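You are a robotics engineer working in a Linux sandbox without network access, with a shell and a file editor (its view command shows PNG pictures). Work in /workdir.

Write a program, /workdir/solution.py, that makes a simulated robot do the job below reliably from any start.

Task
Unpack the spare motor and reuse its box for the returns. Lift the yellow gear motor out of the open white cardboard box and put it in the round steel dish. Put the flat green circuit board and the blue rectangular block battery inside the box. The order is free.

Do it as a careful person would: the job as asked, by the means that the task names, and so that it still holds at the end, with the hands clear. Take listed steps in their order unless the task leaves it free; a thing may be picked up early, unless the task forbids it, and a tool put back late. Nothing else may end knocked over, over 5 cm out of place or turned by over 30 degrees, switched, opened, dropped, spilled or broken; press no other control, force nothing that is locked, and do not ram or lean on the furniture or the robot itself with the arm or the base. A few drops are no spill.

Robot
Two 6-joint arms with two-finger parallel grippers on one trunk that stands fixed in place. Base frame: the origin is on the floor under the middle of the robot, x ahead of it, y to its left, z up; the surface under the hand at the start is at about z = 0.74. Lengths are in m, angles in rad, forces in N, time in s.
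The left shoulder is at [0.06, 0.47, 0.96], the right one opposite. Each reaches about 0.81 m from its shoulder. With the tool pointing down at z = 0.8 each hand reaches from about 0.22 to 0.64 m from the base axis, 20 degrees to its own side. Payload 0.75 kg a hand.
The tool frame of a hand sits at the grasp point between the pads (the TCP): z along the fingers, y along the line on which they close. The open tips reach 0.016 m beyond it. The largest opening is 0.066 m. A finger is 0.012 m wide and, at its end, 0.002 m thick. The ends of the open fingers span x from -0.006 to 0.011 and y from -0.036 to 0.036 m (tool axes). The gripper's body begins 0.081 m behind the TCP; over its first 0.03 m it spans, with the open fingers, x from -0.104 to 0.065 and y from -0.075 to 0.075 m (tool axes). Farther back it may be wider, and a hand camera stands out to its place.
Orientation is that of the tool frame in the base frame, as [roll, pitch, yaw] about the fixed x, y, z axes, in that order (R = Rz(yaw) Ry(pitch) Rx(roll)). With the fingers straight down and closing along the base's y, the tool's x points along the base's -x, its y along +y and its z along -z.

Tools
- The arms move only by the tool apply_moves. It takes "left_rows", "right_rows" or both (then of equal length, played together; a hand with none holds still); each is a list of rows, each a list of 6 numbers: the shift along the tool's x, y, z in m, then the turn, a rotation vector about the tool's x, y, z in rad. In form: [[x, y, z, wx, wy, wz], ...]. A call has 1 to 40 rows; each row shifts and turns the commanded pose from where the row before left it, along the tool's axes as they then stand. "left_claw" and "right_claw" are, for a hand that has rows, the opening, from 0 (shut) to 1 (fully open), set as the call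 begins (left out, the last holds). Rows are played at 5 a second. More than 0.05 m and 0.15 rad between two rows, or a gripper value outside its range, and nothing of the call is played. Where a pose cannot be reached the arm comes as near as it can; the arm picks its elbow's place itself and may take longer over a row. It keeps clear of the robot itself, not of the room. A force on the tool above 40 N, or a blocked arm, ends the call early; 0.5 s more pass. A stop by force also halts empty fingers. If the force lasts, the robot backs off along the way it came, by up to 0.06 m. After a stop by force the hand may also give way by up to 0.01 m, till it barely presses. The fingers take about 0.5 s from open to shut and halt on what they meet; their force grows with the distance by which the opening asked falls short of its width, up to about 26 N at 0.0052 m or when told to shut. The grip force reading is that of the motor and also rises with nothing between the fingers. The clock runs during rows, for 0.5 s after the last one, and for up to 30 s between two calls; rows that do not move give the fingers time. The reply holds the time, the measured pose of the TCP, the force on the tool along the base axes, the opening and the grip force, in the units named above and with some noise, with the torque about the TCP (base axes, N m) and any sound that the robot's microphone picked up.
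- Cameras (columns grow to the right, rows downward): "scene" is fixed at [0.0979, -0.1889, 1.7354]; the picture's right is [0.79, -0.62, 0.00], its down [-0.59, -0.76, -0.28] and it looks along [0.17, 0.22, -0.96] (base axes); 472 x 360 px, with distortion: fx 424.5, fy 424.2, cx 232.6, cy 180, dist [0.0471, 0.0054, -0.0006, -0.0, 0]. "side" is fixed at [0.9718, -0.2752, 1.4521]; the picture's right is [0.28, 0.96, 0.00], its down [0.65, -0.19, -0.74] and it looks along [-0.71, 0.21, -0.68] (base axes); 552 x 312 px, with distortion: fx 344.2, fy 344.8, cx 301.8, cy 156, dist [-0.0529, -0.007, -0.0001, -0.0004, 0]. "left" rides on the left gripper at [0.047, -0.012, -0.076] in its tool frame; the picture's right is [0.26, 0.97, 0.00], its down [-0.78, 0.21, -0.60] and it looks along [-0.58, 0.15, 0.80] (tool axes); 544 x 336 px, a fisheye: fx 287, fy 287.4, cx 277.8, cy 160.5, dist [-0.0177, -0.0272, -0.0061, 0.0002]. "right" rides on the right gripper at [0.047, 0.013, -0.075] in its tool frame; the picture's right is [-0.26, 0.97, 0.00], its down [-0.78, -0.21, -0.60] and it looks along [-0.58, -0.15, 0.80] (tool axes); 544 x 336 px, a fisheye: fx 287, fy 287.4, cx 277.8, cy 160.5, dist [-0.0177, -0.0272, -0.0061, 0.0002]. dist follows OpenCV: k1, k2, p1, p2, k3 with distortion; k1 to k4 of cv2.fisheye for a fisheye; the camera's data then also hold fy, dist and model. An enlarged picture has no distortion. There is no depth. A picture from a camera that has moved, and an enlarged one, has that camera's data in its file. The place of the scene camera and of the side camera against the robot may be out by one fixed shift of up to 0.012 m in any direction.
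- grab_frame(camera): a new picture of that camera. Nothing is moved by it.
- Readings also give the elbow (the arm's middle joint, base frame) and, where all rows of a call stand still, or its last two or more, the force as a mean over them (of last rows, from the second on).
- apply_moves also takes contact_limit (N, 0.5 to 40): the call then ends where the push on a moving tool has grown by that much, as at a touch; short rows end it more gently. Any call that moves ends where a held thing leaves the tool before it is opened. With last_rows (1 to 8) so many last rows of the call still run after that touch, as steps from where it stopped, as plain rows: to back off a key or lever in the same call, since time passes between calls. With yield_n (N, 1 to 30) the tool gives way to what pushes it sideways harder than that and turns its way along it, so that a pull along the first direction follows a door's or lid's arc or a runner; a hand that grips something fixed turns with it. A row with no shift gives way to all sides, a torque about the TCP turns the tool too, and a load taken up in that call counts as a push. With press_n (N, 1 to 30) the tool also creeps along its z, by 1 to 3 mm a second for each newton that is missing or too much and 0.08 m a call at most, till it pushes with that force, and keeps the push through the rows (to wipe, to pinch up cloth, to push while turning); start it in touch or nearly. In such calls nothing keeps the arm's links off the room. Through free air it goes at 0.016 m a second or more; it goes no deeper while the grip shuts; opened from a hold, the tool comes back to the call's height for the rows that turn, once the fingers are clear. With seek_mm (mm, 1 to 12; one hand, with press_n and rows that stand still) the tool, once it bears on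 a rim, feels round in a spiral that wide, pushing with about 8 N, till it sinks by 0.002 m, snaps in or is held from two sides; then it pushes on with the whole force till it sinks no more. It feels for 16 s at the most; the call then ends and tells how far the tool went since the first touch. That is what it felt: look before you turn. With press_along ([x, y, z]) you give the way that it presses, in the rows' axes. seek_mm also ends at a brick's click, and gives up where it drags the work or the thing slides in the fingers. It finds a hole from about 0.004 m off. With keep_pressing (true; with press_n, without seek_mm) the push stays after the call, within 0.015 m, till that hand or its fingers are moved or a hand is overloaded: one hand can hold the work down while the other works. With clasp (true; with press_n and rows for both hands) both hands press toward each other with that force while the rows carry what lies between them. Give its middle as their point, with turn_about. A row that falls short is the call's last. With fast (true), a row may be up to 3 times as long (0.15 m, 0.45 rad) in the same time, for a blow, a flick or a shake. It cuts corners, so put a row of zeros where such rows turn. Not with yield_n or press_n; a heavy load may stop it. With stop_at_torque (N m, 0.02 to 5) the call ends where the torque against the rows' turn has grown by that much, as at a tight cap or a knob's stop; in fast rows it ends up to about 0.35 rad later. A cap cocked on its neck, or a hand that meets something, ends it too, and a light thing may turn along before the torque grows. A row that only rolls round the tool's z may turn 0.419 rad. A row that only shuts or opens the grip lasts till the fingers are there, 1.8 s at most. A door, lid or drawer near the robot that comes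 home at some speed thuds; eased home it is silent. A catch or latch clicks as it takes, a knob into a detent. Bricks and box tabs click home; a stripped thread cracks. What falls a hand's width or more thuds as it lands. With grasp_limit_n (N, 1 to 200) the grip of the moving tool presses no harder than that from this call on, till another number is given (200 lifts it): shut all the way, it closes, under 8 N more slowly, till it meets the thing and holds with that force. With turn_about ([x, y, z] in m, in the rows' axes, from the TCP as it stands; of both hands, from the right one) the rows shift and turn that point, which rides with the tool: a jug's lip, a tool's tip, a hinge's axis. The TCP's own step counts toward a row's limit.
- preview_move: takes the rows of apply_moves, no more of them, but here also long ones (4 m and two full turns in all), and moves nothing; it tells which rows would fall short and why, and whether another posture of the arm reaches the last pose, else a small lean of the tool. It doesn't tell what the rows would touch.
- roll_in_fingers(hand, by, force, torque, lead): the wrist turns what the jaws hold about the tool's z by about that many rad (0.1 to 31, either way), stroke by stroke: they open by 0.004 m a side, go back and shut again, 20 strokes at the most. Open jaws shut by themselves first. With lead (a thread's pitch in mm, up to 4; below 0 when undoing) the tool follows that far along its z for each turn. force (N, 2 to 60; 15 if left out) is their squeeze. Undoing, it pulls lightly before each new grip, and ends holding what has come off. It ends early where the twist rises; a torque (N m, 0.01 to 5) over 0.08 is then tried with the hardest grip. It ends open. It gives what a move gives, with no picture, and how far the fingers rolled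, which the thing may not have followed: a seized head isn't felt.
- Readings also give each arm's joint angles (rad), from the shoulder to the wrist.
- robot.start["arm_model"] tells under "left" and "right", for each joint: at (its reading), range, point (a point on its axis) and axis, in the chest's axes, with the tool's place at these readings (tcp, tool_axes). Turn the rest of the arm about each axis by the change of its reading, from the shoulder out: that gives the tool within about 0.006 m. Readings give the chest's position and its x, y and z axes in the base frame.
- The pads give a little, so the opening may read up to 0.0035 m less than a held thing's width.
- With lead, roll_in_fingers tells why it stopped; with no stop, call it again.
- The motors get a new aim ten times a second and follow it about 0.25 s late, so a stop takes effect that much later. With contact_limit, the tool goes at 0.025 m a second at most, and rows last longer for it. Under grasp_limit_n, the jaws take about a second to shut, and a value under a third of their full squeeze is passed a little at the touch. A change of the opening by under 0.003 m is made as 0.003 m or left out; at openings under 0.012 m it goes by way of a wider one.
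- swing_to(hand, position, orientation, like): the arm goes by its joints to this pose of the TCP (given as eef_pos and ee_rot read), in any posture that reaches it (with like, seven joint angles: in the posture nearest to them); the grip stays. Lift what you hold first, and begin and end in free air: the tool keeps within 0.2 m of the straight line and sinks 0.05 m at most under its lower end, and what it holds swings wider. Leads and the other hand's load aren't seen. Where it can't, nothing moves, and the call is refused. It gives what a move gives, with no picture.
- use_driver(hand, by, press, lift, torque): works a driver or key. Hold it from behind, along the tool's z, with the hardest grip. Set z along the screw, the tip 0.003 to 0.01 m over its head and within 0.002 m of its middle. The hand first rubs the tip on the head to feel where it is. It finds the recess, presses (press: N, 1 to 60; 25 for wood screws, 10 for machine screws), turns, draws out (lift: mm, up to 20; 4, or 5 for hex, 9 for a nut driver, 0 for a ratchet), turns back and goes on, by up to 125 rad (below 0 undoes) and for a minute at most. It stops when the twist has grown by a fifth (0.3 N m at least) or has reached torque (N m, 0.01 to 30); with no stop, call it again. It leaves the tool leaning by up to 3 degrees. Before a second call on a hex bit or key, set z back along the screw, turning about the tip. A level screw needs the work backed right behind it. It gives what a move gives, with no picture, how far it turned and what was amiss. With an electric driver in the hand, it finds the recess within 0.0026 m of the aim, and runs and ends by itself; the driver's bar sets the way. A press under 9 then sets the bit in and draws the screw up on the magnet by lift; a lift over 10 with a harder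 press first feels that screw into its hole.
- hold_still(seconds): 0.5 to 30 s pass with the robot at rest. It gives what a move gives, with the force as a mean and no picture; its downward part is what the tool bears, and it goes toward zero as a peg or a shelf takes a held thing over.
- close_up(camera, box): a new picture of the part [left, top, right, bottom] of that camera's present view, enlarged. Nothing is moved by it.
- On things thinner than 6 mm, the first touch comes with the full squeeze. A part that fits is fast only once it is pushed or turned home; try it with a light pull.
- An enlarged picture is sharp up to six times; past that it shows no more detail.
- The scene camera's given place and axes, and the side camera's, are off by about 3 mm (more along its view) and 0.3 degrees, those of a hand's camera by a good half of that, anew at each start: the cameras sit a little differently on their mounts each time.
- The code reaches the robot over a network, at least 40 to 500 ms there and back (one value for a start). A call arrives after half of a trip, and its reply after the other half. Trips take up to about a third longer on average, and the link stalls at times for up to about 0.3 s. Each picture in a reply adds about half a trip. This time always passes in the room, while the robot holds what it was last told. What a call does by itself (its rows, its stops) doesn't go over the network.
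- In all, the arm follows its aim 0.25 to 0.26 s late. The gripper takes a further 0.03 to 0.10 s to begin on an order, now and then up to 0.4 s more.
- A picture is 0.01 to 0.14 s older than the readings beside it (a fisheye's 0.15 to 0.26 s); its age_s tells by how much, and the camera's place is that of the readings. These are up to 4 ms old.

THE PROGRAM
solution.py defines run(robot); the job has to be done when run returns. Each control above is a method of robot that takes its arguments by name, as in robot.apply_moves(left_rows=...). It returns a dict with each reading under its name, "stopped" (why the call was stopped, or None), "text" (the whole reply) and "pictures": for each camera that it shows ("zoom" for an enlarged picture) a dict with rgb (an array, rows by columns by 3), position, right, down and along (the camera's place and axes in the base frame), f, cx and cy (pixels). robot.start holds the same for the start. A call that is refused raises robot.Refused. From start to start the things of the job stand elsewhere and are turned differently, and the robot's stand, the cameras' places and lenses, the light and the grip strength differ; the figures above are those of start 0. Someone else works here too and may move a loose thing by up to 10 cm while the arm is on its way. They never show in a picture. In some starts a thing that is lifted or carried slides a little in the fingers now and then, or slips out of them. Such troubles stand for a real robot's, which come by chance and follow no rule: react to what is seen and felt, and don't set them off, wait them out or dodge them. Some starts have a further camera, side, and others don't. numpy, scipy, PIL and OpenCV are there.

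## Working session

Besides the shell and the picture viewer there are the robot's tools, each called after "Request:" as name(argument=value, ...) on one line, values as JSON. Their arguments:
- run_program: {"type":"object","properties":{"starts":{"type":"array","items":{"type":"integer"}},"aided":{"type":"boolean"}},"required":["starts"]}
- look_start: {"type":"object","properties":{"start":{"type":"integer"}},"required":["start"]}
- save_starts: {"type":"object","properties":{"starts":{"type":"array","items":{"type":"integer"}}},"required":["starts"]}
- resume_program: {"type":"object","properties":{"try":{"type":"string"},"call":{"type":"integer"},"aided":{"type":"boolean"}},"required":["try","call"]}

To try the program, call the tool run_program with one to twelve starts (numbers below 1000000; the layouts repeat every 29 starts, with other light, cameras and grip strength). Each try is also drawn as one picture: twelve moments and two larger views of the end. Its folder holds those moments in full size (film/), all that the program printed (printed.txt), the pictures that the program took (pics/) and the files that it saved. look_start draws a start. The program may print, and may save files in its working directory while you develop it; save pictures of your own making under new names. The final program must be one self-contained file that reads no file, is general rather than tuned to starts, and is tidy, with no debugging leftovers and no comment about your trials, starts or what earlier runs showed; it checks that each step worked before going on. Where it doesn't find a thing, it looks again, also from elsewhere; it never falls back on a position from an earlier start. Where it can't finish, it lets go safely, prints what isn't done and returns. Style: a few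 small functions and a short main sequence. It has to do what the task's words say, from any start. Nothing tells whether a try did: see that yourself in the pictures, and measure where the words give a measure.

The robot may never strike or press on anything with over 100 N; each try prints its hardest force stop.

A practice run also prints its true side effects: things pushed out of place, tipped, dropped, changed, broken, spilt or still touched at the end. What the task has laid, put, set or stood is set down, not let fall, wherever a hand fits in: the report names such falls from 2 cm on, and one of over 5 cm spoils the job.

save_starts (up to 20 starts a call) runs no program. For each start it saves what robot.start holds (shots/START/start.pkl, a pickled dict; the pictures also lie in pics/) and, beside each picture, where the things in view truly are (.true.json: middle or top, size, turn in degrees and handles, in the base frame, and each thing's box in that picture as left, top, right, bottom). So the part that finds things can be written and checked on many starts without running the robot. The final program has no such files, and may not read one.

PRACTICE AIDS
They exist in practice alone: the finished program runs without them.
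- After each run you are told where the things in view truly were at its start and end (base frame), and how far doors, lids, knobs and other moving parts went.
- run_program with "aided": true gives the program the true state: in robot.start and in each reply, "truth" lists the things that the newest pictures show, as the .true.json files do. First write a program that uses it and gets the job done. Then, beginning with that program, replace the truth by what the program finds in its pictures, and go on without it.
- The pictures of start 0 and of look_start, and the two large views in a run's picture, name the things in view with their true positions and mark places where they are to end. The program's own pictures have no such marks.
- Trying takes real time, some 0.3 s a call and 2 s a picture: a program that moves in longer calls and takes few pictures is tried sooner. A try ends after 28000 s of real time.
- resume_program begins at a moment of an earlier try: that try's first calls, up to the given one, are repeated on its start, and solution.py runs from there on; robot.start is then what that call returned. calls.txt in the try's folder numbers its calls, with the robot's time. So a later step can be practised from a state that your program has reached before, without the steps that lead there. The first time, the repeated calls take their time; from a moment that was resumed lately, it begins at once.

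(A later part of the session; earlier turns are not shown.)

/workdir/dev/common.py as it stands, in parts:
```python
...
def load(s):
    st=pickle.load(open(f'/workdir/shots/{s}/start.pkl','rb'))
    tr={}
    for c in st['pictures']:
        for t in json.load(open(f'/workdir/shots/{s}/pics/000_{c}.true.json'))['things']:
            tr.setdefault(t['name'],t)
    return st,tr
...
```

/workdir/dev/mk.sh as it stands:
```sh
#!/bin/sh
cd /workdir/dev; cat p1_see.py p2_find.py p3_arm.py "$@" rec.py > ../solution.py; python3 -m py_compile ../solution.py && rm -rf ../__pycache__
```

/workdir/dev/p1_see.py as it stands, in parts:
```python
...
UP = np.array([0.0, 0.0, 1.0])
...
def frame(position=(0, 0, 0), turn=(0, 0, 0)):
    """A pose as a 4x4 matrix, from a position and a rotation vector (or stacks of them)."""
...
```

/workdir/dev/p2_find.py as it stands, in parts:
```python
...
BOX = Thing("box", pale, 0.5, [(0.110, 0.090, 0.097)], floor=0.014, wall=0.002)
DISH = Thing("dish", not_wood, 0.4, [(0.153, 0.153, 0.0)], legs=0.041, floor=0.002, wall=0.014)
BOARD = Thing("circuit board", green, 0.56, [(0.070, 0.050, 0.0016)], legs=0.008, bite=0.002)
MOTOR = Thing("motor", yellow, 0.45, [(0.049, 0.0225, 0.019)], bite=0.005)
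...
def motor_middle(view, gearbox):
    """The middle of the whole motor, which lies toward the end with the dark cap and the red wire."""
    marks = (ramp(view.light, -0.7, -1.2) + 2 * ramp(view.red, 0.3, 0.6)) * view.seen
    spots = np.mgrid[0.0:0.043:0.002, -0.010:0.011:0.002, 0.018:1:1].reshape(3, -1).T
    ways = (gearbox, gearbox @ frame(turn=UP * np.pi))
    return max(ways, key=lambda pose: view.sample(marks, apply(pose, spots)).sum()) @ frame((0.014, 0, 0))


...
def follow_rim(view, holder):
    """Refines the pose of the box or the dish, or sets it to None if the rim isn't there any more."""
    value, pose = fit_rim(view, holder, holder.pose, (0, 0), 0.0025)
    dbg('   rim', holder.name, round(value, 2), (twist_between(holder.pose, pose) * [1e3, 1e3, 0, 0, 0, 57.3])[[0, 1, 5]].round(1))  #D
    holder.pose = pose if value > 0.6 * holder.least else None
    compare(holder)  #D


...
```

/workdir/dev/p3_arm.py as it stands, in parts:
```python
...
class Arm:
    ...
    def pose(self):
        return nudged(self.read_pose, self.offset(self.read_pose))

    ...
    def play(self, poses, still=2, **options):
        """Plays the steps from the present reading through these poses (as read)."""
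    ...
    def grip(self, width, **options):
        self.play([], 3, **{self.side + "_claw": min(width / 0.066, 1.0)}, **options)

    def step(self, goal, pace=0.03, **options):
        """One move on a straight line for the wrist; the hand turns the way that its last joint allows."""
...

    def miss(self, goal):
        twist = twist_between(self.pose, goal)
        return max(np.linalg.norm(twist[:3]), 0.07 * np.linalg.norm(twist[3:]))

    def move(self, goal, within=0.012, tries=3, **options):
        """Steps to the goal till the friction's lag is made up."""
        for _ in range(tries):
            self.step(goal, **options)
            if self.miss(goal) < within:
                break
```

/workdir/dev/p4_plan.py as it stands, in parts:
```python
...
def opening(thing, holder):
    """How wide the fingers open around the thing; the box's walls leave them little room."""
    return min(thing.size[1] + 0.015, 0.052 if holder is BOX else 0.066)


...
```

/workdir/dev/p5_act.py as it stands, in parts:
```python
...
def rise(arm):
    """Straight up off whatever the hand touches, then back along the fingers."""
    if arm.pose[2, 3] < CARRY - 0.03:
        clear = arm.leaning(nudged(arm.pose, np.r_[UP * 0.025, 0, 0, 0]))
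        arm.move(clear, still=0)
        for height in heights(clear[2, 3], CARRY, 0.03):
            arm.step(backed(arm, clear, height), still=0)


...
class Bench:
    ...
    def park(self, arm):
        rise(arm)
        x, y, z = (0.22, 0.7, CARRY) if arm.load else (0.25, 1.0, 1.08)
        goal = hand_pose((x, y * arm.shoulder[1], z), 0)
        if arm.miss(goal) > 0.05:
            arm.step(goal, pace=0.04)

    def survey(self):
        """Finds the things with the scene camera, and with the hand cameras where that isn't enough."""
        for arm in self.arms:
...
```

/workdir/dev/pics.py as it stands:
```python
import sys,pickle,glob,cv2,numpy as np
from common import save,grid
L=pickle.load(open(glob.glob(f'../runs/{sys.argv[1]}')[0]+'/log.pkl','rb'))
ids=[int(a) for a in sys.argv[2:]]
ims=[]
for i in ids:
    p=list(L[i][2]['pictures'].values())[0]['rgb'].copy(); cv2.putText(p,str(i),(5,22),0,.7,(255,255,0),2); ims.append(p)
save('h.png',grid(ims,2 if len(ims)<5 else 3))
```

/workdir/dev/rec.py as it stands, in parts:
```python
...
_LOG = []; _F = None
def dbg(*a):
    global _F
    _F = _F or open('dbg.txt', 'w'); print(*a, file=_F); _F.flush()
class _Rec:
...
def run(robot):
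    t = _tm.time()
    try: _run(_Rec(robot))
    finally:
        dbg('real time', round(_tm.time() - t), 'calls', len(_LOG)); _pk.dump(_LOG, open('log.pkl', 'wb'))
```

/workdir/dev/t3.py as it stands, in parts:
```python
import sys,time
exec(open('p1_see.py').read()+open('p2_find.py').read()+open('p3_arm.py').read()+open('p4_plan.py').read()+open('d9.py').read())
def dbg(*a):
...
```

View /workdir/dev/h.png

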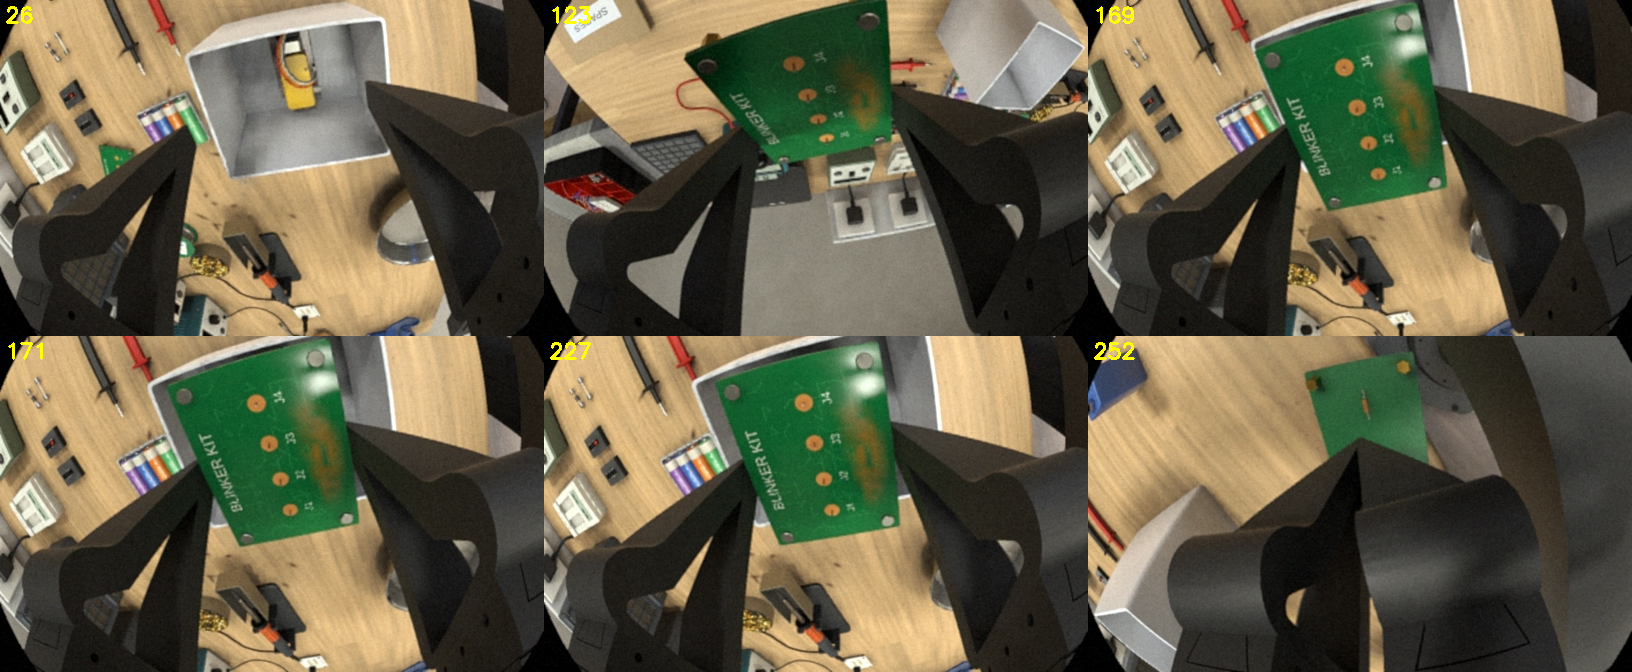

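```bash
cd /workdir/dev
python3 - <<'E'
import re
def sub(f,a,b):
    s=open(f).read(); assert a in s,(f,a); open(f,'w').write(s.replace(a,b))
sub('p2_find.py','floor=0.002, wall=0.014','floor=0.014, wall=0.02')
sub('p2_find.py','@ frame((0.014, 0, 0))','@ frame((0.019, 0, 0))')
sub('p2_find.py','legs=0.008, bite=0.002','legs=0.008, bite=0.0005')
sub('p2_find.py','value > 0.6 * holder.least','value > 0.4 * holder.least')
sub('p4_plan.py','min(thing.size[1] + 0.015, 0.052 if holder is BOX else 0.066)','min(thing.size[1] + 0.02, 0.052 if holder is BOX else 0.066)')
sub('p5_act.py','''        if arm.miss(goal) > 0.05:
            arm.step(goal, pace=0.04)
''','''        if arm.miss(goal) > 0.05:
            arm.step(goal)
        if not arm.load and arm.width < 0.06:
            arm.grip(0.066)
''')
sub('p5_act.py','''        arm.move(clear, still=0)
''','''        arm.take_up_slack()
        arm.move(clear, still=0)
''')
sub('p3_arm.py','''    def miss(self, goal):''','''    def take_up_slack(self):
        """Before a lift: loads the shoulder up to its friction, so that the fingers don't swing inward."""
        across = np.cross(self.pose[:3, 3] - self.shoulder, UP)
        self.play([frame(self.shoulder, 0.04 * across / np.linalg.norm(across)) @ frame(-self.shoulder) @ self.read_pose], 0)

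    def miss(self, goal):''')
sub('rec.py',"def dbg(*a):\n","def dbg(*a):\n    a = [str(x).replace('np.float64', '').replace('np.', '') for x in a]\n")
E
cat > ev.py <<'E'
"""events of aided runs: slides in the fingers, things moved by others"""
import sys,pickle,glob,numpy as np
from scipy.spatial.transform import Rotation as R
N={'gear motor':'motor','blinker kit board':'board','block battery':'batt','spares box':'box','steel parts dish':'dish'}
for d in sorted(glob.glob('../runs/'+sys.argv[1]+'*')):
    L=pickle.load(open(d+'/log.pkl','rb')); print(d.split('/')[-1],len(L)); last={}; held=None; line=''
    for i,(n,k,o) in enumerate(L):
        tr={N.get(t['name'],t['name']):t for t in o.get('truth',[]) if 'centre' in t}
        if 't' not in o: continue
        side='left' if 'left_rows' in k else 'right'
        p=np.array(o[side+'_eef_pos']); Rm=R.from_euler('xyz',o[side+'_ee_rot']).as_matrix(); w=o[side+'_grip_width']; f=o[side+'_finger_force']
        now=next((m for m in('motor','board','batt') if m in tr and f>8 and w>.008 and np.linalg.norm(tr[m]['centre']-p)<.05),None)
        if now:
            rel=Rm.T@(np.array(tr[now]['centre'])-p)*1e3
            if now!=held: line='  hold %s@%d w%.1f f%.0f rel%s:'%(now,i,w*1e3,f,rel.round(0)); r0=rel; t0=o['t']
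            elif np.linalg.norm((rel-r0)*(.5,.5,1))>1.8: line+=' %d:%s'%(i,rel.round(0)); r0=rel
        elif held: print(line,'end %d %.0fs'%(i,o['t']-t0),'SLIP' if w<.008 or o['stopped'] else '')
        for m,t in tr.items():
            if m in last and m not in(now,held):
                dd=np.linalg.norm(np.array(t['centre'])-last[m][0]['centre']); dy=(t.get('yaw',0)-last[m][0].get('yaw',0)+180)%360-180
                if dd>.004 or abs(dy)>6: print('  moved',m,'calls',last[m][1],i,'by %.0fmm %.0fdeg'%(dd*1e3,dy),'to',t['centre'],t.get('tilt'),'hand %.0f>%.0fmm'%(last[m][2]*1e3,np.linalg.norm(p-last[m][0]['centre'])*1e3))
            last[m]=(t,i,np.linalg.norm(p-t['centre']))
        held=now
E
python3 ev.py 010; ./mk.sh p4_plan.py p5_act.py
```

```text
010_start0 295
  moved motor axle calls 40 41 by 4mm 0deg to [0.377, -0.096, 0.763] None hand 30>30mm
  moved motor axle calls 41 42 by 8mm 0deg to [0.372, -0.102, 0.766] None hand 28>33mm
  moved motor axle calls 42 43 by 23mm 0deg to [0.377, -0.097, 0.788] None hand 28>42mm
  moved motor axle calls 43 44 by 26mm 0deg to [0.378, -0.096, 0.814] None hand 28>47mm
  moved motor axle calls 44 45 by 26mm 0deg to [0.377, -0.096, 0.84] None hand 29>47mm
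  moved motor axle calls 45 46 by 26mm 0deg to [0.377, -0.095, 0.866] None hand 28>47mm
  moved motor axle calls 46 47 by 28mm 0deg to [0.377, -0.095, 0.894] None hand 29>48mm
  moved motor axle calls 47 48 by 212mm 0deg to [0.252, 0.076, 0.908] None hand 29>198mm
  moved motor axle calls 48 49 by 17mm 0deg to [0.248, 0.077, 0.891] None hand 31>20mm
  moved motor axle calls 49 51 by 88mm 0deg to [0.255, 0.086, 0.804] None hand 31>74mm
  moved motor axle calls 51 53 by 14mm 0deg to [0.249, 0.098, 0.799] None hand 30>24mm
  moved motor axle calls 53 54 by 12mm 0deg to [0.248, 0.102, 0.788] None hand 31>23mm
  moved motor axle calls 54 55 by 12mm 0deg to [0.248, 0.105, 0.776] None hand 30>24mm
  moved motor axle calls 55 56 by 13mm 0deg to [0.251, 0.107, 0.764] None hand 31>27mm
  moved motor axle calls 56 57 by 5mm 0deg to [0.253, 0.112, 0.763] None hand 30>31mm
  hold motor@41 w26.8 f26 rel[-1. -1. 10.]: 48:[-2. -1. 14.] end 59 25s 
  moved chip carrier foam calls 78 80 by 40mm 0deg to [0.625, -0.185, 0.744] 0 hand 178>60mm
  hold board@87 w49.0 f26 rel[ 2.  1. 17.]: end 91 5s SLIP
  moved chip carrier foam calls 96 106 by 40mm 0deg to [0.625, -0.145, 0.744] 0 hand 177>178mm
  moved chip carrier foam calls 106 108 by 40mm 0deg to [0.625, -0.185, 0.744] 0 hand 179>64mm
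  hold board@115 w49.0 f27 rel[12. -0. 11.]: 124:[16.  3.  8.] end 132 25s 
  moved chip carrier foam calls 121 167 by 40mm 0deg to [0.625, -0.145, 0.744] 0 hand 178>304mm
  hold board@159 w49.0 f26 rel[ 3. -0. 11.]: 172:[ 3. -1. 15.] end 194 49s SLIP
  hold board@215 w49.1 f26 rel[ 3. -1. 12.]: 228:[ 1. -1. 16.] end 239 36s SLIP
  moved batt calls 237 239 by 7mm -3deg to [0.31, -0.246, 0.764] 0 hand 198>139mm
```

Request:
run_program(starts=[1,2,3,9], aided=true)

```text
start 1: the program ran to its end; ended at 336 s after 272 calls; force stops 0; side effects: none; picture: runs/011_start1/film.png
truly, at the start (base frame, m): gear motor middle [0.373, 0.009, 0.766], turned 19.0 degrees; parts dish top [0.342, 0.34, 0.754], turned -94.0 degrees; blinker kit board middle [0.618, 0.055, 0.746], turned 28.0 degrees; spares box middle [0.37, 0.01, 0.788], turned 19.0 degrees; block battery middle [0.387, -0.262, 0.764], turned -138.0 degrees; soldering iron middle [0.506, 0.236, 0.78], turned -90.0 degrees; steel parts dish middle [0.342, 0.34, 0.761], turned -94.0 degrees; iron stand middle [0.505, 0.222, 0.763], turned -90.0 degrees; foam pad middle [0.37, 0.01, 0.748], turned 19.0 degrees; tin of brass wool middle [0.59, 0.215, 0.755], turned -90.0 degrees; iron cord middle [0.583, 0.325, 0.751]; reel of solder middle [0.607, 0.15, 0.755], turned 150.0 degrees; green rechargeable cell middle [0.496, 0.0, 0.748], turned -90.0 degrees; orange rechargeable cell middle [0.511, 0.0, 0.748], turned -90.0 degrees; blue rechargeable cell middle [0.526, 0.0, 0.748], turned -90.0 degrees; cell tray middle [0.52, 0.0, 0.744], turned -90.0 degrees
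truly, at the end (base frame, m): gear motor middle [0.315, 0.35, 0.766], turned 82.0 degrees; parts dish top [0.342, 0.34, 0.754], turned -94.0 degrees; blinker kit board middle [0.37, 0.011, 0.753], turned -72.0 degrees; spares box middle [0.371, 0.009, 0.788], turned 20.0 degrees; block battery middle [0.359, 0.005, 0.781], turned -69.0 degrees; spares box lid middle [0.33, -0.4, 0.744], turned -90.0 degrees; steel parts dish middle [0.342, 0.34, 0.761], turned -94.0 degrees; supply lead plug middle [0.513, 0.469, 0.768], turned -90.0 degrees; LED lamp board middle [0.505, 0.45, 0.749], turned -90.0 degrees; nail brush middle [0.5, 0.62, 0.757], turned -80.0 degrees; microfibre cloth middle [0.339, 0.758, 0.761], its own corners [[0.384, 0.861, 0.743], [0.42, 0.745, 0.743], [0.289, 0.628, 0.743], [0.339, 0.817, 0.804]], 28% lying open; red test lead middle [0.49, -0.294, 0.746]; soldering iron middle [0.506, 0.236, 0.78], turned -90.0 degrees
truly, parts that move: switch plunger slides from 0 (shut) to 2 (open) mm: -0 at the start, -0 to -0 on the way, -0 at the end; meter dial turns from 0 (shut) to 270 (open) degrees: 0 at the start, 0 to 0 on the way, 0 at the end; motor axle turns from 0 (shut) to 360 (open) degrees: -0 at the start, -0 to 3.6 on the way, 3.6 at the end; voltage dial turns from 0 (shut) to 270 (open) degrees: 0 at the start, 0 to 0 on the way, 0 at the end; fan power key slides from 0 (shut) to 2 (open) mm: -0 at the start, -0 to -0 on the way, -0 at the end; heat dial turns from 0 (shut) to 270 (open) degrees: 0 at the start, 0 to 0 on the way, 0 at the end

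start 2: the program ran to its end; ended at 763 s after 346 calls; force stops 1, the hardest at 40 N; side effects: kit board on the floor; picture: runs/011_start2/film.png
truly, at the start (base frame, m): gear motor middle [0.358, -0.091, 0.766], turned 38.0 degrees; parts dish top [0.302, 0.16, 0.754], turned 164.0 degrees; blinker kit board middle [0.506, 0.026, 0.746], turned -163.0 degrees; spares box middle [0.355, -0.091, 0.788], turned 38.0 degrees; block battery middle [0.335, -0.269, 0.764], turned 24.0 degrees; foam pad middle [0.355, -0.091, 0.748], turned 38.0 degrees; red probe middle [0.478, -0.165, 0.745], turned -90.0 degrees; black probe middle [0.52, -0.165, 0.745], turned -90.0 degrees; steel parts dish middle [0.302, 0.16, 0.761], turned 164.0 degrees; red test lead middle [0.49, -0.344, 0.746]; black test lead plug middle [0.56, -0.33, 0.779], turned -90.0 degrees; black test lead middle [0.552, -0.278, 0.746]; green rechargeable cell middle [0.496, -0.05, 0.748], turned -90.0 degrees; red test lead plug middle [0.56, -0.36, 0.779], turned -90.0 degrees; orange rechargeable cell middle [0.511, -0.05, 0.748], turned -90.0 degrees; blue rechargeable cell middle [0.526, -0.05, 0.748], turned -90.0 degrees
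truly, at the end (base frame, m): gear motor middle [0.317, 0.154, 0.766], turned 73.0 degrees; parts dish top [0.302, 0.16, 0.754], turned 164.0 degrees; blinker kit board middle [-0.977, -0.108, 0.006], turned -175.0 degrees; spares box middle [0.355, -0.089, 0.788], turned 37.0 degrees; block battery middle [0.331, -0.293, 0.764], turned -32.0 degrees; spares box lid middle [0.33, -0.45, 0.744], turned -90.0 degrees; microfibre cloth middle [0.339, 0.708, 0.761], its own corners [[0.384, 0.811, 0.743], [0.42, 0.695, 0.743], [0.289, 0.578, 0.743], [0.339, 0.767, 0.804]], 28% lying open; supply lead plug middle [0.513, 0.419, 0.768], turned -90.0 degrees; nail brush middle [0.5, 0.57, 0.757], turned -80.0 degrees; red test lead middle [0.49, -0.344, 0.746]; LED lamp board middle [0.505, 0.4, 0.749], turned -90.0 degrees; red test lead plug middle [0.56, -0.36, 0.779], turned -90.0 degrees; black test lead plug middle [0.56, -0.33, 0.779], turned -90.0 degrees
truly, parts that move: voltage dial turns from 0 (shut) to 270 (open) degrees: 0 at the start, 0 to 0 on the way, 0 at the end; meter dial turns from 0 (shut) to 270 (open) degrees: 0 at the start, 0 to 0 on the way, 0 at the end; motor axle turns from 0 (shut) to 360 (open) degrees: -0 at the start, -0 to -0 on the way, -0 at the end; switch plunger slides from 0 (shut) to 2 (open) mm: -0 at the start, -0 to -0 on the way, -0 at the end
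Trouble: the circuit board slipped out of the fingers
Trouble: stopped in row 1 (right hand): the force on the tool passed its limit at 40 N (the readings are from after the stop); the commanded pose is now the measured one
Trouble: the circuit board can't be found
Trouble: the circuit board can't be found
Trouble: the circuit board can't be found
Trouble: the circuit board can't be found
Trouble: the circuit board can't be found
Trouble: the circuit board can't be found
Trouble: the circuit board can't be found
Trouble: the circuit board can't be found
Not done: the circuit board isn't in the box.
Not done: the battery isn't in the box.

start 3: the program ran to its end; ended at 422 s after 297 calls; force stops 0; side effects: none; picture: runs/011_start3/film.png
truly, at the start (base frame, m): gear motor middle [0.323, -0.001, 0.766], turned -1.0 degrees; parts dish top [0.303, 0.241, 0.754], turned -83.0 degrees; blinker kit board middle [0.611, -0.053, 0.746], turned 73.0 degrees; spares box middle [0.32, 0.001, 0.788], turned -1.0 degrees; block battery middle [0.344, -0.254, 0.764], turned -87.0 degrees; foam pad middle [0.32, 0.001, 0.748], turned -1.0 degrees; green rechargeable cell middle [0.496, -0.1, 0.748], turned -90.0 degrees; orange rechargeable cell middle [0.511, -0.1, 0.748], turned -90.0 degrees; red probe middle [0.478, -0.215, 0.745], turned -90.0 degrees; blue rechargeable cell middle [0.526, -0.1, 0.748], turned -90.0 degrees; cell tray middle [0.52, -0.1, 0.744], turned -90.0 degrees; purple rechargeable cell middle [0.541, -0.1, 0.748], turned -90.0 degrees; black probe middle [0.52, -0.215, 0.745], turned -90.0 degrees; steel parts dish middle [0.303, 0.241, 0.761], turned -83.0 degrees; soldering iron middle [0.506, 0.136, 0.78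], turned -90.0 degrees; chip carrier foam middle [0.625, -0.145, 0.744], turned -90.0 degrees
truly, at the end (base frame, m): gear motor middle [0.289, 0.258, 0.766], turned 50.0 degrees; parts dish top [0.303, 0.241, 0.754], turned -83.0 degrees; blinker kit board middle [0.315, -0.006, 0.753], turned 90.0 degrees; spares box middle [0.321, -0.004, 0.788], turned -1.0 degrees; block battery middle [0.351, -0.002, 0.759], turned -95.0 degrees; spares box lid middle [0.33, -0.5, 0.744], turned -90.0 degrees; microfibre cloth middle [0.339, 0.658, 0.761], its own corners [[0.384, 0.761, 0.743], [0.42, 0.645, 0.743], [0.289, 0.528, 0.743], [0.339, 0.717, 0.804]], 28% lying open; motor axle middle [0.312, 0.255, 0.763], turned to -1.3 degrees (shut 0.0, open 360.0); steel parts dish middle [0.303, 0.241, 0.761], turned -83.0 degrees; nail brush middle [0.5, 0.52, 0.757], turned -80.0 degrees; red test lead middle [0.49, -0.394, 0.746]; supply lead plug middle [0.513, 0.369, 0.768], turned -90.0 degrees; LED lamp board middle [0.505, 0.35, 0.749], turned -90.0 degrees; red test lead plug middle [0.56, -0.41, 0.779], turned -90.0 degrees; black test lead plug middle [0.56, -0.38, 0.779], turned -90.0 degrees
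truly, parts that move: voltage dial turns from 0 (shut) to 270 (open) degrees: 0 at the start, 0 to 0 on the way, 0 at the end; motor axle turns from 0 (shut) to 360 (open) degrees: -0 at the start, -1.3 to -0 on the way, -1.3 at the end; fan power key slides from 0 (shut) to 2 (open) mm: -0 at the start, -0 to -0 on the way, -0 at the end
Trouble: the motor doesn't stay in its place
Trouble: the motor doesn't stay in its place
Trouble: the motor doesn't stay in its place

start 9: the program ran to its end; ended at 387 s after 231 calls; force stops 0; side effects: none; picture: runs/011_start9/film.png
truly, at the start (base frame, m): gear motor middle [0.392, -0.043, 0.766], turned -114.0 degrees; parts dish top [0.531, 0.137, 0.754], turned -117.0 degrees; blinker kit board middle [0.629, -0.295, 0.746], turned -52.0 degrees; spares box middle [0.395, -0.042, 0.788], turned -114.0 degrees; block battery middle [0.244, -0.124, 0.764], turned 118.0 degrees; foam pad middle [0.395, -0.042, 0.748], turned -114.0 degrees; steel parts dish middle [0.531, 0.137, 0.761], turned -117.0 degrees; green rechargeable cell middle [0.492, -0.209, 0.748], turned -135.0 degrees; red probe middle [0.398, -0.278, 0.745], turned -135.0 degrees; soldering iron middle [0.666, -0.049, 0.78], turned -135.0 degrees; orange rechargeable cell middle [0.503, -0.22, 0.748], turned -135.0 degrees; black probe middle [0.428, -0.308, 0.745], turned -135.0 degrees; iron stand middle [0.655, -0.059, 0.763], turned -135.0 degrees; black test lead plug middle [0.34, -0.453, 0.779], turned -135.0 degrees; cell tray middle [0.509, -0.226, 0.744], turned -135.0 degrees; blue rechargeable cell middle [0.513, -0.23, 0.748], turned -135.0 degrees
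truly, at the end (base frame, m): gear motor middle [0.523, 0.129, 0.766], turned -52.0 degrees; parts dish top [0.531, 0.137, 0.754], turned -117.0 degrees; blinker kit board middle [0.394, -0.044, 0.756], turned 164.0 degrees; spares box middle [0.396, -0.041, 0.788], turned -110.0 degrees; block battery middle [0.386, -0.033, 0.783], turned -20.0 degrees; red test lead plug middle [0.318, -0.474, 0.779], turned -135.0 degrees; black test lead plug middle [0.34, -0.453, 0.779], turned -135.0 degrees; meter dial middle [0.364, -0.498, 0.778], turned to 0.0 degrees (shut 0.0, open 270.0); red test lead middle [0.28, -0.413, 0.746]; multimeter middle [0.371, -0.506, 0.758], turned -135.0 degrees; new carbon filter middle [0.271, -0.599, 0.745], turned -135.0 degrees; black test lead middle [0.37, -0.41, 0.746]; push switch middle [0.141, -0.647, 0.774], turned -46.0 degrees; push switch middle [0.15, -0.661, 0.775], turned -123.0 degrees; push switch middle [0.127, -0.661, 0.779], turned 135.0 degrees; push switch middle [0.138, -0.66, 0.774], turned -54.0 degrees
truly, parts that move: meter dial turns from 0 (shut) to 270 (open) degrees: 0 at the start, 0 to 0 on the way, 0 at the end; front case latch turns from 0 (shut) to 178 (open) degrees: 178 at the start, 178 to 178 on the way, 178 at the end; kitchen scale tare button slides from 0 (shut) to 2 (open) mm: -0 at the start, -0 to -0 on the way, -0 at the end; motor axle turns from 0 (shut) to 360 (open) degrees: -0 at the start, -0 to -0 on the way, -0 at the end; fan power key slides from 0 (shut) to 2 (open) mm: -0 at the start, -0 to -0 on the way, -0 at the end; fan rotor turns from 0 (shut) to 360 (open) degrees: 0 at the start, 0 to 0 on the way, 0 at the end
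```

```bash
cd /workdir/dev; sed -i "s/tr={N.get(t\['name'\],t\['name'\]):t for t in o.get('truth',\[\]) if 'centre' in t}/tr={N[t['name']]:t for t in o.get('truth',[]) if t['name'] in N}/" ev.py; python3 ev.py 011; tail -qn1 ../runs/011*/dbg.txt; grep -h "^ways\|deliver\|relay\|TROUBLE\|gripped\|inside" ../runs/011_start2/dbg.txt | cut -c1-170
```

```text
011_start1 273
  moved dish calls 61 62 by 6mm 0deg to [0.338, 0.341, 0.767] 9 hand 42>30mm
  moved dish calls 62 63 by 7mm 0deg to [0.342, 0.34, 0.761] 0 hand 24>16mm
  hold motor@47 w21.2 f26 rel[32.  4.  8.]: 54:[31.  5. 10.] 63:[31.  4.  8.] end 65 20s 
  moved board calls 94 95 by 5mm 0deg to [0.622, 0.052, 0.746] 0 hand 23>21mm
  moved board calls 95 96 by 4mm -36deg to [0.618, 0.054, 0.746] 0 hand 22>25mm
  moved board calls 97 98 by 8mm 0deg to [0.612, 0.059, 0.746] 0 hand 25>27mm
  hold board@126 w49.0 f26 rel[ 1. -2. 15.]: end 144 22s 
  hold board@181 w49.0 f26 rel[ 3. -0. 11.]: end 206 25s 
  hold board@261 w16.6 f26 rel[-6. -2. 47.]: end 263 2s 
  moved batt calls 262 263 by 7mm 0deg to [0.363, 0.008, 0.78] 20 hand 17>15mm
011_start2 347
  hold motor@40 w21.3 f33 rel[17. -4.  8.]: end 59 31s 
  moved board calls 77 79 by 76mm -7deg to [0.45, 0.077, 0.746] 0 hand 190>61mm
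  hold board@99 w48.9 f33 rel[-3.  3. 18.]: 107:[ 1.  2. 20.] end 117 32s 
  hold board@142 w48.9 f33 rel[ 5.  1. 12.]: end 150 13s SLIP
  moved batt calls 149 150 by 24mm -56deg to [0.331, -0.293, 0.764] 0 hand 159>207mm
  hold board@170 w25.5 f22 rel[-6. 12. 14.]: 171:[-6. 18. 18.] end 172 3s SLIP
  moved board calls 172 173 by 29mm 2deg to [0.33, -0.23, 0.773] 89 hand 31>58mm
  moved board calls 173 174 by 37mm 0deg to [0.339, -0.228, 0.809] 91 hand 36>73mm
  moved board calls 174 175 by 31mm 0deg to [0.341, -0.228, 0.84] 91 hand 37>67mm
  moved board calls 175 176 by 29mm 0deg to [0.343, -0.23, 0.869] 91 hand 37>66mm
  moved board calls 176 177 by 302mm 36deg to [0.257, -0.461, 1.044] 91 hand 37>329mm
  moved board calls 177 178 by 276mm -85deg to [0.199, -0.453, 0.774] 81 hand 38>38mm
  moved board calls 274 276 by 1445mm 85deg to [-0.977, -0.108, 0.006] 0 hand 664>973mm
011_start3 298
  hold motor@119 w28.7 f33 rel[28. -2.  6.]: end 137 22s 
  hold board@165 w49.1 f33 rel[ 0.  7. 24.]: 172:[-4.  8. 19.] 174:[-1. 11. 19.] end 182 24s 
  hold board@209 w48.8 f33 rel[ 1.  1. 12.]: end 211 2s 
  hold board@212 w48.8 f33 rel[ 1.  0. 11.]: 215:[ 1. -0. 16.] 217:[ 1. -2. 18.] end 235 27s 
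  moved batt calls 286 287 by 5mm 0deg to [0.322, -0.002, 0.783] 1 hand 15>16mm
  hold board@286 w16.3 f33 rel[ 1. -3. 46.]: 287:[ 6. -1. 47.] end 288 3s 
  moved batt calls 287 288 by 6mm 0deg to [0.328, -0.002, 0.783] 14 hand 16>11mm
  moved board calls 290 291 by 5mm 1deg to [0.316, -0.006, 0.753] 4 hand 62>95mm
  moved batt calls 290 291 by 33mm -5deg to [0.351, -0.002, 0.759] 116 hand 34>65mm
011_start9 232
  hold motor@39 w21.4 f21 rel[13. -6. 11.]: end 57 26s 
  hold motor@85 w21.6 f20 rel[17. -6.  8.]: 93:[13. -6.  8.] end 105 29s 
  hold board@139 w49.0 f20 rel[ 3.  2. 16.]: 146:[-0. -2. 14.] end 163 35s 
  moved board calls 164 165 by 5mm 4deg to [0.394, -0.045, 0.755] 15 hand 9>26mm
  hold board@219 w16.6 f20 rel[-1. -9. 45.]: end 221 3s 
  moved batt calls 220 221 by 8mm 0deg to [0.393, -0.032, 0.785] 11 hand 15>5mm
  moved batt calls 223 224 by 6mm 0deg to [0.388, -0.032, 0.783] 8 hand 25>51mm
real time 590 calls 273
real time 1240 calls 347
real time 763 calls 298
real time 667 calls 232
ways motor [((19.2), 'left', False), ((7.6), 'left', False), ((5.2), 'right', False), ((5.3), 'right', False)]
  gripped motor 0.0213
  deliver motor 5.0 ideal 0.0 left
   inside motor 1.01
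ways circuit board [((8.8), 'left', False), ((22.6), 'left', False), ((11.0), 'left', True), ((7.9), 'right', False), ((29.7), 'right', False), ((13.7), 'right', True)]
  gripped circuit board 0.0489
  deliver circuit board 11.3 ideal 0.4 right
  relay 0.9 [ 0.399 -0.313  0.912 -0.005 -0.007]
ways circuit board [((137.1), 'left', True), ((0.4), 'right', False), ((1.1), 'right', False), ((10.4), 'right', True)]
  gripped circuit board 0.0489
  deliver circuit board 0.4 ideal 0.4 right
TROUBLE 150 the circuit board slipped out of the fingers
ways circuit board [((40.9), 'left', False), ((41.0), 'left', True), ((1.8), 'right', False), ((1.0), 'right', False), ((10.4), 'right', True)]
TROUBLE 170 stopped in row 1 (right hand): the force on the tool passed its limit at 40 N (the readings are from after the stop); the commanded pose is now the measured o
TROUBLE 199 the circuit board can't be found
TROUBLE 220 the circuit board can't be found
TROUBLE 241 the circuit board can't be found
TROUBLE 262 the circuit board can't be found
TROUBLE 283 the circuit board can't be found
TROUBLE 304 the circuit board can't be found
TROUBLE 325 the circuit board can't be found
TROUBLE 346 the circuit board can't be found
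```

View /workdir/runs/011_start2/film.png

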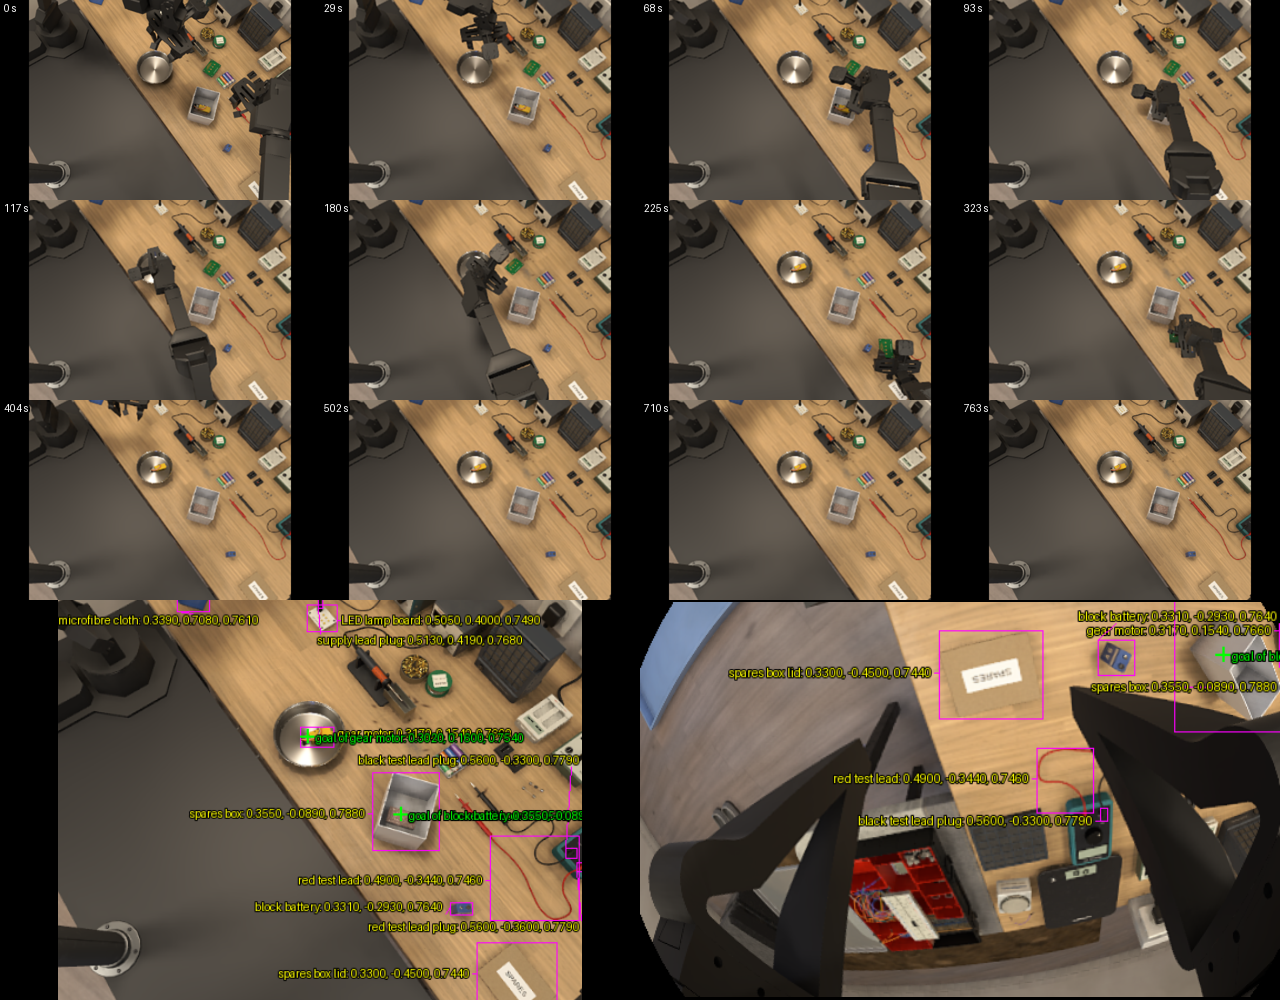

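```bash
cd /workdir/dev; grep -A14 "gripped circuit" ../runs/011_start1/dbg.txt | tail -15 | cut -c1-140; sed -n '/TROUBLE 150/,/TROUBLE 170/p' ../runs/011_start2/dbg.txt | grep -v "locate box\|locate dish\|err box" | cut -c1-150 | tail -22
cat > ../solution.py <<'E'
import numpy as np
from scipy.spatial.transform import Rotation as R
def run(robot):
    s='left' if robot.start['left_finger_force']>8 else 'right'; out=[]
    for k in range(14):
        g=1 if k%2==0 else -1
        o=robot.apply_moves(**{s+'_rows':[[g*0.0,0,-g*0.004,0,0,g*0.12]]*3+[[g*.025,0,0,0,0,g*0.12]]*6+[[0]*6]*2 if g>0 else [[-.025,0,0,0,0,-.12]]*6+[[0,0,.004,0,0,-.12]]*3+[[0]*6]*2})
        t=[x for x in o['truth'] if 'blinker' in x['name']]
        if t: out.append(round(1e3*(o[s+'_eef_pos'][2]-t[0]['centre'][2]),1))
        if o['stopped']: print(o['stopped']); break
    print(s,out)
E
```

```text
  gripped circuit board 0.049
      183 left to [0.389 0.162 0.782] miss [-0.1  1.6 -4.1  0.2  0.1  0. ] [9.0, -9.4, -8.8] 0.049 0.458
      184 left to [0.389 0.162 0.806] miss [-2.2  3.4 -2.1  0.4  0.3  0.1] [0.1, -0.6, -8.7] 0.049 0.46
      185 left to [0.389 0.162 0.831] miss [-0.4  1.4 -1.8  0.   0.   0.2] [-1.9, 2.6, -9.0] 0.049 0.463
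      186 left to [0.389 0.162 0.856] miss [-0.4 -0.4  0.1 -0.   0.1 -0. ] [-1.4, 2.6, -8.6] 0.049 0.467
      187 left to [0.389 0.162 0.88 ] miss [-0.8  0.1 -0.9 -0.   0.1 -0.1] [-2.9, 2.0, -9.0] 0.049 0.473
      188 left to [0.389 0.162 0.905] miss [-0.4 -0.   0.5  0.1  0.  -0.1] [-1.1, 1.1, -10.4] 0.049 0.479
  deliver circuit board 0.6 ideal 0.6 left
      189 left to [0.361 0.015 0.906] miss [ 3.9 -0.9 22.4 -1.4 -2.1  0.4] [-18.2, 27.7, -5.8] 0.049 0.576
      190 left to [0.361 0.015 0.906] miss [ 1.1 -1.4  3.  -0.4 -0.5 -0.4] [-4.3, 8.5, 0.6] 0.049 0.576
   look 191 left True [-0.2 -0.1  0.3  0.1  0.1  0. ]
   rim box 0.42 [-0.4  0.6 -0.2]
      err box [-9.6  2.9] 0 true [0.371, 0.009, 0.788] 19.0 0
      192 left to [0.36  0.016 0.883] miss [-0.3 -2.   2.1 -0.2  0.2 -0.1] [2.9, -7.2, 5.5] 0.049 0.575
   look 193 left True [-0.  -0.2  0.   0.   0.  -0. ]
   locate circuit board [((0.9), [0.331, -0.233], None), ((0.48), [0.614, 0.099], None)]
      err circuit board [-2.1 -7.3] -1 true [0.333, -0.226, 0.746] 146.0 174
   locate battery [((0.94), [0.332, -0.299], None), ((0.64), [0.333, -0.299], None), ((0.62), [0.337, -0.301], None)]
      err battery [ 1.2 -6.3] -2 true [0.331, -0.293, 0.764] -32.0 0
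ways circuit board [((40.9), 'left', False), ((41.0), 'left', True), ((1.8), 'right', False), ((1.0), 'right', False), ((10.4), 'right', True)]
      160 right to [ 0.322 -0.227  0.905] miss [ 1.6 -4.7  4.5 -0.7 -0.9 -0.2] [-8.8, -9.0, 0.2] 0.066 0.39
   look 161 right True [-0.1  0.  -0.3  0.1  0.   0. ]
   locate circuit board [((0.81), [0.331, -0.232], None)]
      err circuit board [-1.6 -5.5] 2 true [0.333, -0.226, 0.746] 146.0 174
  grasp 1.8 [0.0025 0.0003 0.017 ]
      162 right to [ 0.32  -0.224  0.796] miss [ 3.1  5.8  2.4  0.3 -0.6  0.1] [-0.3, 0.6, 5.2] 0.066 0.367
   look 163 right True [-0.1 -0.1  0.1  0.1 -0.   0. ]
   locate circuit board [((0.87), [0.332, -0.233], None)]
      err circuit board [-0.6 -6.7] 0 true [0.333, -0.226, 0.746] 146.0 174
  grasp 1.2 [0.0034 0.0003 0.017 ]
      165 right to [ 0.332 -0.233  0.793] miss [ 0.6  1.   1.5  0.5 -0.   0.3] [1.9, 2.5, 7.0] 0.066 0.369
      166 right to [ 0.331 -0.232  0.783] miss [ 1.4 -1.2  0.1  0.1 -0.2 -0.2] [1.3, 0.5, 6.7] 0.066 0.368
      167 right to [ 0.33  -0.232  0.772] miss [ 0.2 -1.1  0.5 -0.2  0.1 -0. ] [1.6, 0.6, 5.8] 0.066 0.367
      168 right to [ 0.33  -0.231  0.761] miss [-0.6 -0.1  0.1 -0.2  0.  -0.2] [2.6, 0.9, 6.7] 0.066 0.367
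      169 right to [ 0.329 -0.231  0.757] miss [-0.8  0.1 -0.2  0.   0.1  0.1] [1.2, -0.1, 7.4] 0.066 0.367
  call 170 stopped in row 1 (right hand): the force on the tool passed its limit at 40 N (the readings are from after the stop); the commanded pose is
TROUBLE 170 stopped in row 1 (right hand): the force on the tool passed its limit at 40 N (the readings are from after the stop); the commanded pose i
```

Request:
resume_program(try="011_start1", call=188, aided=true)

```text
start 1: the program ran to its end; ended at 274 s after 11 calls; force stops 0; side effects: none; picture: runs/012_start1/film.png
truly, at the start (base frame, m): gear motor middle [0.373, 0.009, 0.766], turned 19.0 degrees; parts dish top [0.342, 0.34, 0.754], turned -94.0 degrees; blinker kit board middle [0.618, 0.055, 0.746], turned 28.0 degrees; spares box middle [0.37, 0.01, 0.788], turned 19.0 degrees; block battery middle [0.387, -0.262, 0.764], turned -138.0 degrees; soldering iron middle [0.506, 0.236, 0.78], turned -90.0 degrees; steel parts dish middle [0.342, 0.34, 0.761], turned -94.0 degrees; iron stand middle [0.505, 0.222, 0.763], turned -90.0 degrees; foam pad middle [0.37, 0.01, 0.748], turned 19.0 degrees; tin of brass wool middle [0.59, 0.215, 0.755], turned -90.0 degrees; iron cord middle [0.583, 0.325, 0.751]; reel of solder middle [0.607, 0.15, 0.755], turned 150.0 degrees; green rechargeable cell middle [0.496, 0.0, 0.748], turned -90.0 degrees; orange rechargeable cell middle [0.511, 0.0, 0.748], turned -90.0 degrees; blue rechargeable cell middle [0.526, 0.0, 0.748], turned -90.0 degrees; cell tray middle [0.52, 0.0, 0.744], turned -90.0 degrees
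truly, at the end (base frame, m): gear motor middle [0.315, 0.35, 0.766], turned 82.0 degrees; parts dish top [0.342, 0.34, 0.754], turned -94.0 degrees; blinker kit board middle [0.287, 0.218, 0.746], turned -85.0 degrees; spares box middle [0.371, 0.009, 0.788], turned 19.0 degrees; block battery middle [0.387, -0.262, 0.764], turned -138.0 degrees; steel parts dish middle [0.342, 0.34, 0.761], turned -94.0 degrees; soldering iron middle [0.506, 0.236, 0.78], turned -90.0 degrees; iron stand middle [0.505, 0.222, 0.763], turned -90.0 degrees; foam pad middle [0.371, 0.009, 0.748], turned 19.0 degrees; spares box lid middle [0.33, -0.4, 0.744], turned -90.0 degrees; tin of brass wool middle [0.59, 0.215, 0.755], turned -90.0 degrees; LED lamp board middle [0.505, 0.45, 0.749], turned -90.0 degrees; supply lead plug middle [0.513, 0.469, 0.768], turned -90.0 degrees; iron cord middle [0.583, 0.325, 0.751]; green rechargeable cell middle [0.496, 0.0, 0.748], turned -90.0 degrees; orange rechargeable cell middle [0.511, 0.0, 0.748], turned -90.0 degrees
truly, parts that move: meter dial turns from 0 (shut) to 270 (open) degrees: 0 at the start, 0 to 0 on the way, 0 at the end; voltage dial turns from 0 (shut) to 270 (open) degrees: 0 at the start, 0 to 0 on the way, 0 at the end; fan power key slides from 0 (shut) to 2 (open) mm: -0 at the start, -0 to -0 on the way, -0 at the end; heat dial turns from 0 (shut) to 270 (open) degrees: 0 at the start, 0 to 0 on the way, 0 at the end
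stopped in row 8 (left hand): the held thing left the tool; the commanded pose is now the measured one
left [9.6, 10.0, 9.8, 10.0, 15.9, 16.0, 15.8, 15.4, 15.3, 16.1, 180.4]
```

```bash
cd /workdir/dev; python3 - <<'E'
import pickle
L=pickle.load(open('../runs/011_start2/log.pkl','rb'))
for i in list(range(142,151))+list(range(168,174)):
    o=L[i][2]
    if 't' in o: print(i,o['t'],o['right_grip_width'],o['right_finger_force'],o['right_ft_force'],o['right_eef_pos'],[ (t['centre'],t['yaw'],t['tilt']) for t in o['truth'] if 'blinker' in t['name']],(o['stopped'] or '')[:30], len(L[i][1]['right_rows']))
L=pickle.load(open('../runs/011_start3/log.pkl','rb'))
for i in list(range(209,236)):
    o=L[i][2]
    if 't' in o: print(i,o['t'],o['right_grip_width'],o['right_finger_force'],o['right_eef_pos'],[ round(1e3*(o['right_eef_pos'][2]-t['centre'][2]),1) for t in o['truth'] if 'blinker' in t['name']])
E
python3 pics.py 011_start2 161 163 26 28
```

```text
142 272.6 0.0489 33.0 [-5.9, -3.1, 5.4] [0.4035, -0.302, 0.7581] [([0.4, -0.305, 0.746], -127.0, 0)]  3
143 273.8 0.0489 33.0 [6.5, 4.1, -9.8] [0.4036, -0.3021, 0.7581] [([0.4, -0.305, 0.746], -127.0, 0)]  1
144 275.2 0.0489 33.2 [6.5, 4.0, -10.0] [0.404, -0.3024, 0.7832] [([0.401, -0.306, 0.771], -127.0, 0)]  1
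145 276.6 0.0489 33.1 [-1.6, -0.6, -10.5] [0.4004, -0.3037, 0.8053] [([0.397, -0.307, 0.794], -127.0, 0)]  1
146 277.8 0.0489 32.9 [0.3, -1.0, -10.5] [0.4031, -0.3022, 0.8322] [([0.4, -0.306, 0.82], -127.0, 0)]  1
147 279.1 0.0489 32.6 [0.0, -1.2, -9.9] [0.4028, -0.3021, 0.8559] [([0.4, -0.306, 0.844], -127.0, 0)]  1
148 280.3 0.0489 33.4 [1.2, -1.1, -10.9] [0.4036, -0.301, 0.8803] [([0.401, -0.305, 0.869], -127.0, 0)]  1
149 281.5 0.0489 33.5 [-0.2, 1.1, -9.2] [0.4018, -0.301, 0.9047] [([0.399, -0.305, 0.893], -127.0, 0)]  1
150 285.3 0.0 25.6 [6.7, 7.9, 3.4] [0.3673, -0.1377, 0.9212] [([0.333, -0.226, 0.746], 146.0, 174)] stopped in row 9 (right hand): 13
168 320.1 0.066 0.1 [2.6, 0.9, 6.7] [0.3292, -0.226, 0.7617] [([0.333, -0.226, 0.746], 146.0, 174)]  2
169 321.8 0.066 0.1 [1.2, -0.1, 7.4] [0.3287, -0.2256, 0.7574] [([0.333, -0.226, 0.746], 146.0, 174)]  3
170 323.0 0.0255 22.0 [-2.0, -0.9, 7.5] [0.3306, -0.2235, 0.7621] [([0.342, -0.217, 0.748], 142.0, 168)] stopped in row 1 (right hand): 3
171 324.5 0.0114 33.2 [1.9, 1.3, 0.4] [0.3343, -0.2198, 0.7712] [([0.349, -0.208, 0.753], 141.0, 157)]  1
172 325.8 0.0057 32.8 [6.7, 5.4, -4.7] [0.3325, -0.2225, 0.7844] [([0.347, -0.211, 0.759], 142.0, 139)]  1
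173 327.2 0.0005 33.1 [-1.4, -0.8, -11.7] [0.3248, -0.2289, 0.809] [([0.33, -0.23, 0.773], 144.0, 89)]  2
209 314.3 0.0488 33.0 [0.4047, -0.1429, 0.7578] [11.8]
210 315.2 0.0488 32.9 [0.4046, -0.1429, 0.7579] [11.9]
211 316.1 0.0498 0.4 [0.4056, -0.1421, 0.7816] [11.6]
212 316.9 0.0488 33.1 [0.4012, -0.1458, 0.8044] [11.4]
213 317.8 0.0488 33.0 [0.4043, -0.1418, 0.8318] [11.8]
214 318.7 0.0488 33.6 [0.4038, -0.1428, 0.8563] [11.3]
215 319.6 0.0488 33.2 [0.4049, -0.1417, 0.8812] [16.2]
216 320.6 0.0488 33.2 [0.4036, -0.1426, 0.906] [18.0]
217 323.5 0.0488 32.8 [0.321, -0.0087, 0.9213] [18.3]
218 324.7 0.0488 33.1 [0.3188, -0.0087, 0.9079] [17.9]
220 326.8 0.0488 33.5 [0.319, -0.0092, 0.8856] [18.6]
222 328.9 0.0488 32.7 [0.3194, -0.002, 0.8774] [18.4]
223 330.1 0.0488 33.3 [0.3189, 0.0004, 0.8786] [18.6]
224 331.2 0.0488 32.9 [0.3206, 0.0035, 0.8731] [18.1]
225 332.3 0.0488 33.3 [0.3189, 0.0002, 0.8561] [18.1]
226 333.4 0.0488 32.9 [0.3185, -0.0004, 0.8454] [18.4]
227 334.5 0.0488 32.9 [0.3184, -0.0008, 0.8354] [18.4]
228 335.5 0.0488 32.9 [0.3198, -0.0018, 0.8237] [18.7]
229 336.6 0.0488 32.6 [0.3196, -0.002, 0.8123] [18.3]
230 337.7 0.0488 32.7 [0.3196, -0.0031, 0.8025] [18.5]
231 338.8 0.0488 33.0 [0.3198, -0.005, 0.7904] [18.4]
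232 339.8 0.0488 32.8 [0.3197, -0.0063, 0.7776] [18.6]
233 341.0 0.0488 32.9 [0.3197, -0.0068, 0.7703] [18.3]
234 342.3 0.0488 33.3 [0.3205, -0.0052, 0.7681] [18.1]
235 343.6 0.0517 0.1 [0.3207, -0.0044, 0.7665] [13.5]Traceback (most recent call last):
  File "/workdir/dev/pics.py", line 7, in <module>
    p=list(L[i][2]['pictures'].values())[0]['rgb'].copy(); cv2.putText(p,str(i),(5,22),0,.7,(255,255,0),2); ims.append(p)
      ~~~~~~~~~~~~~~~~~~~~~~~~~~~~~~~~~~^^^
IndexError: list index out of range
```

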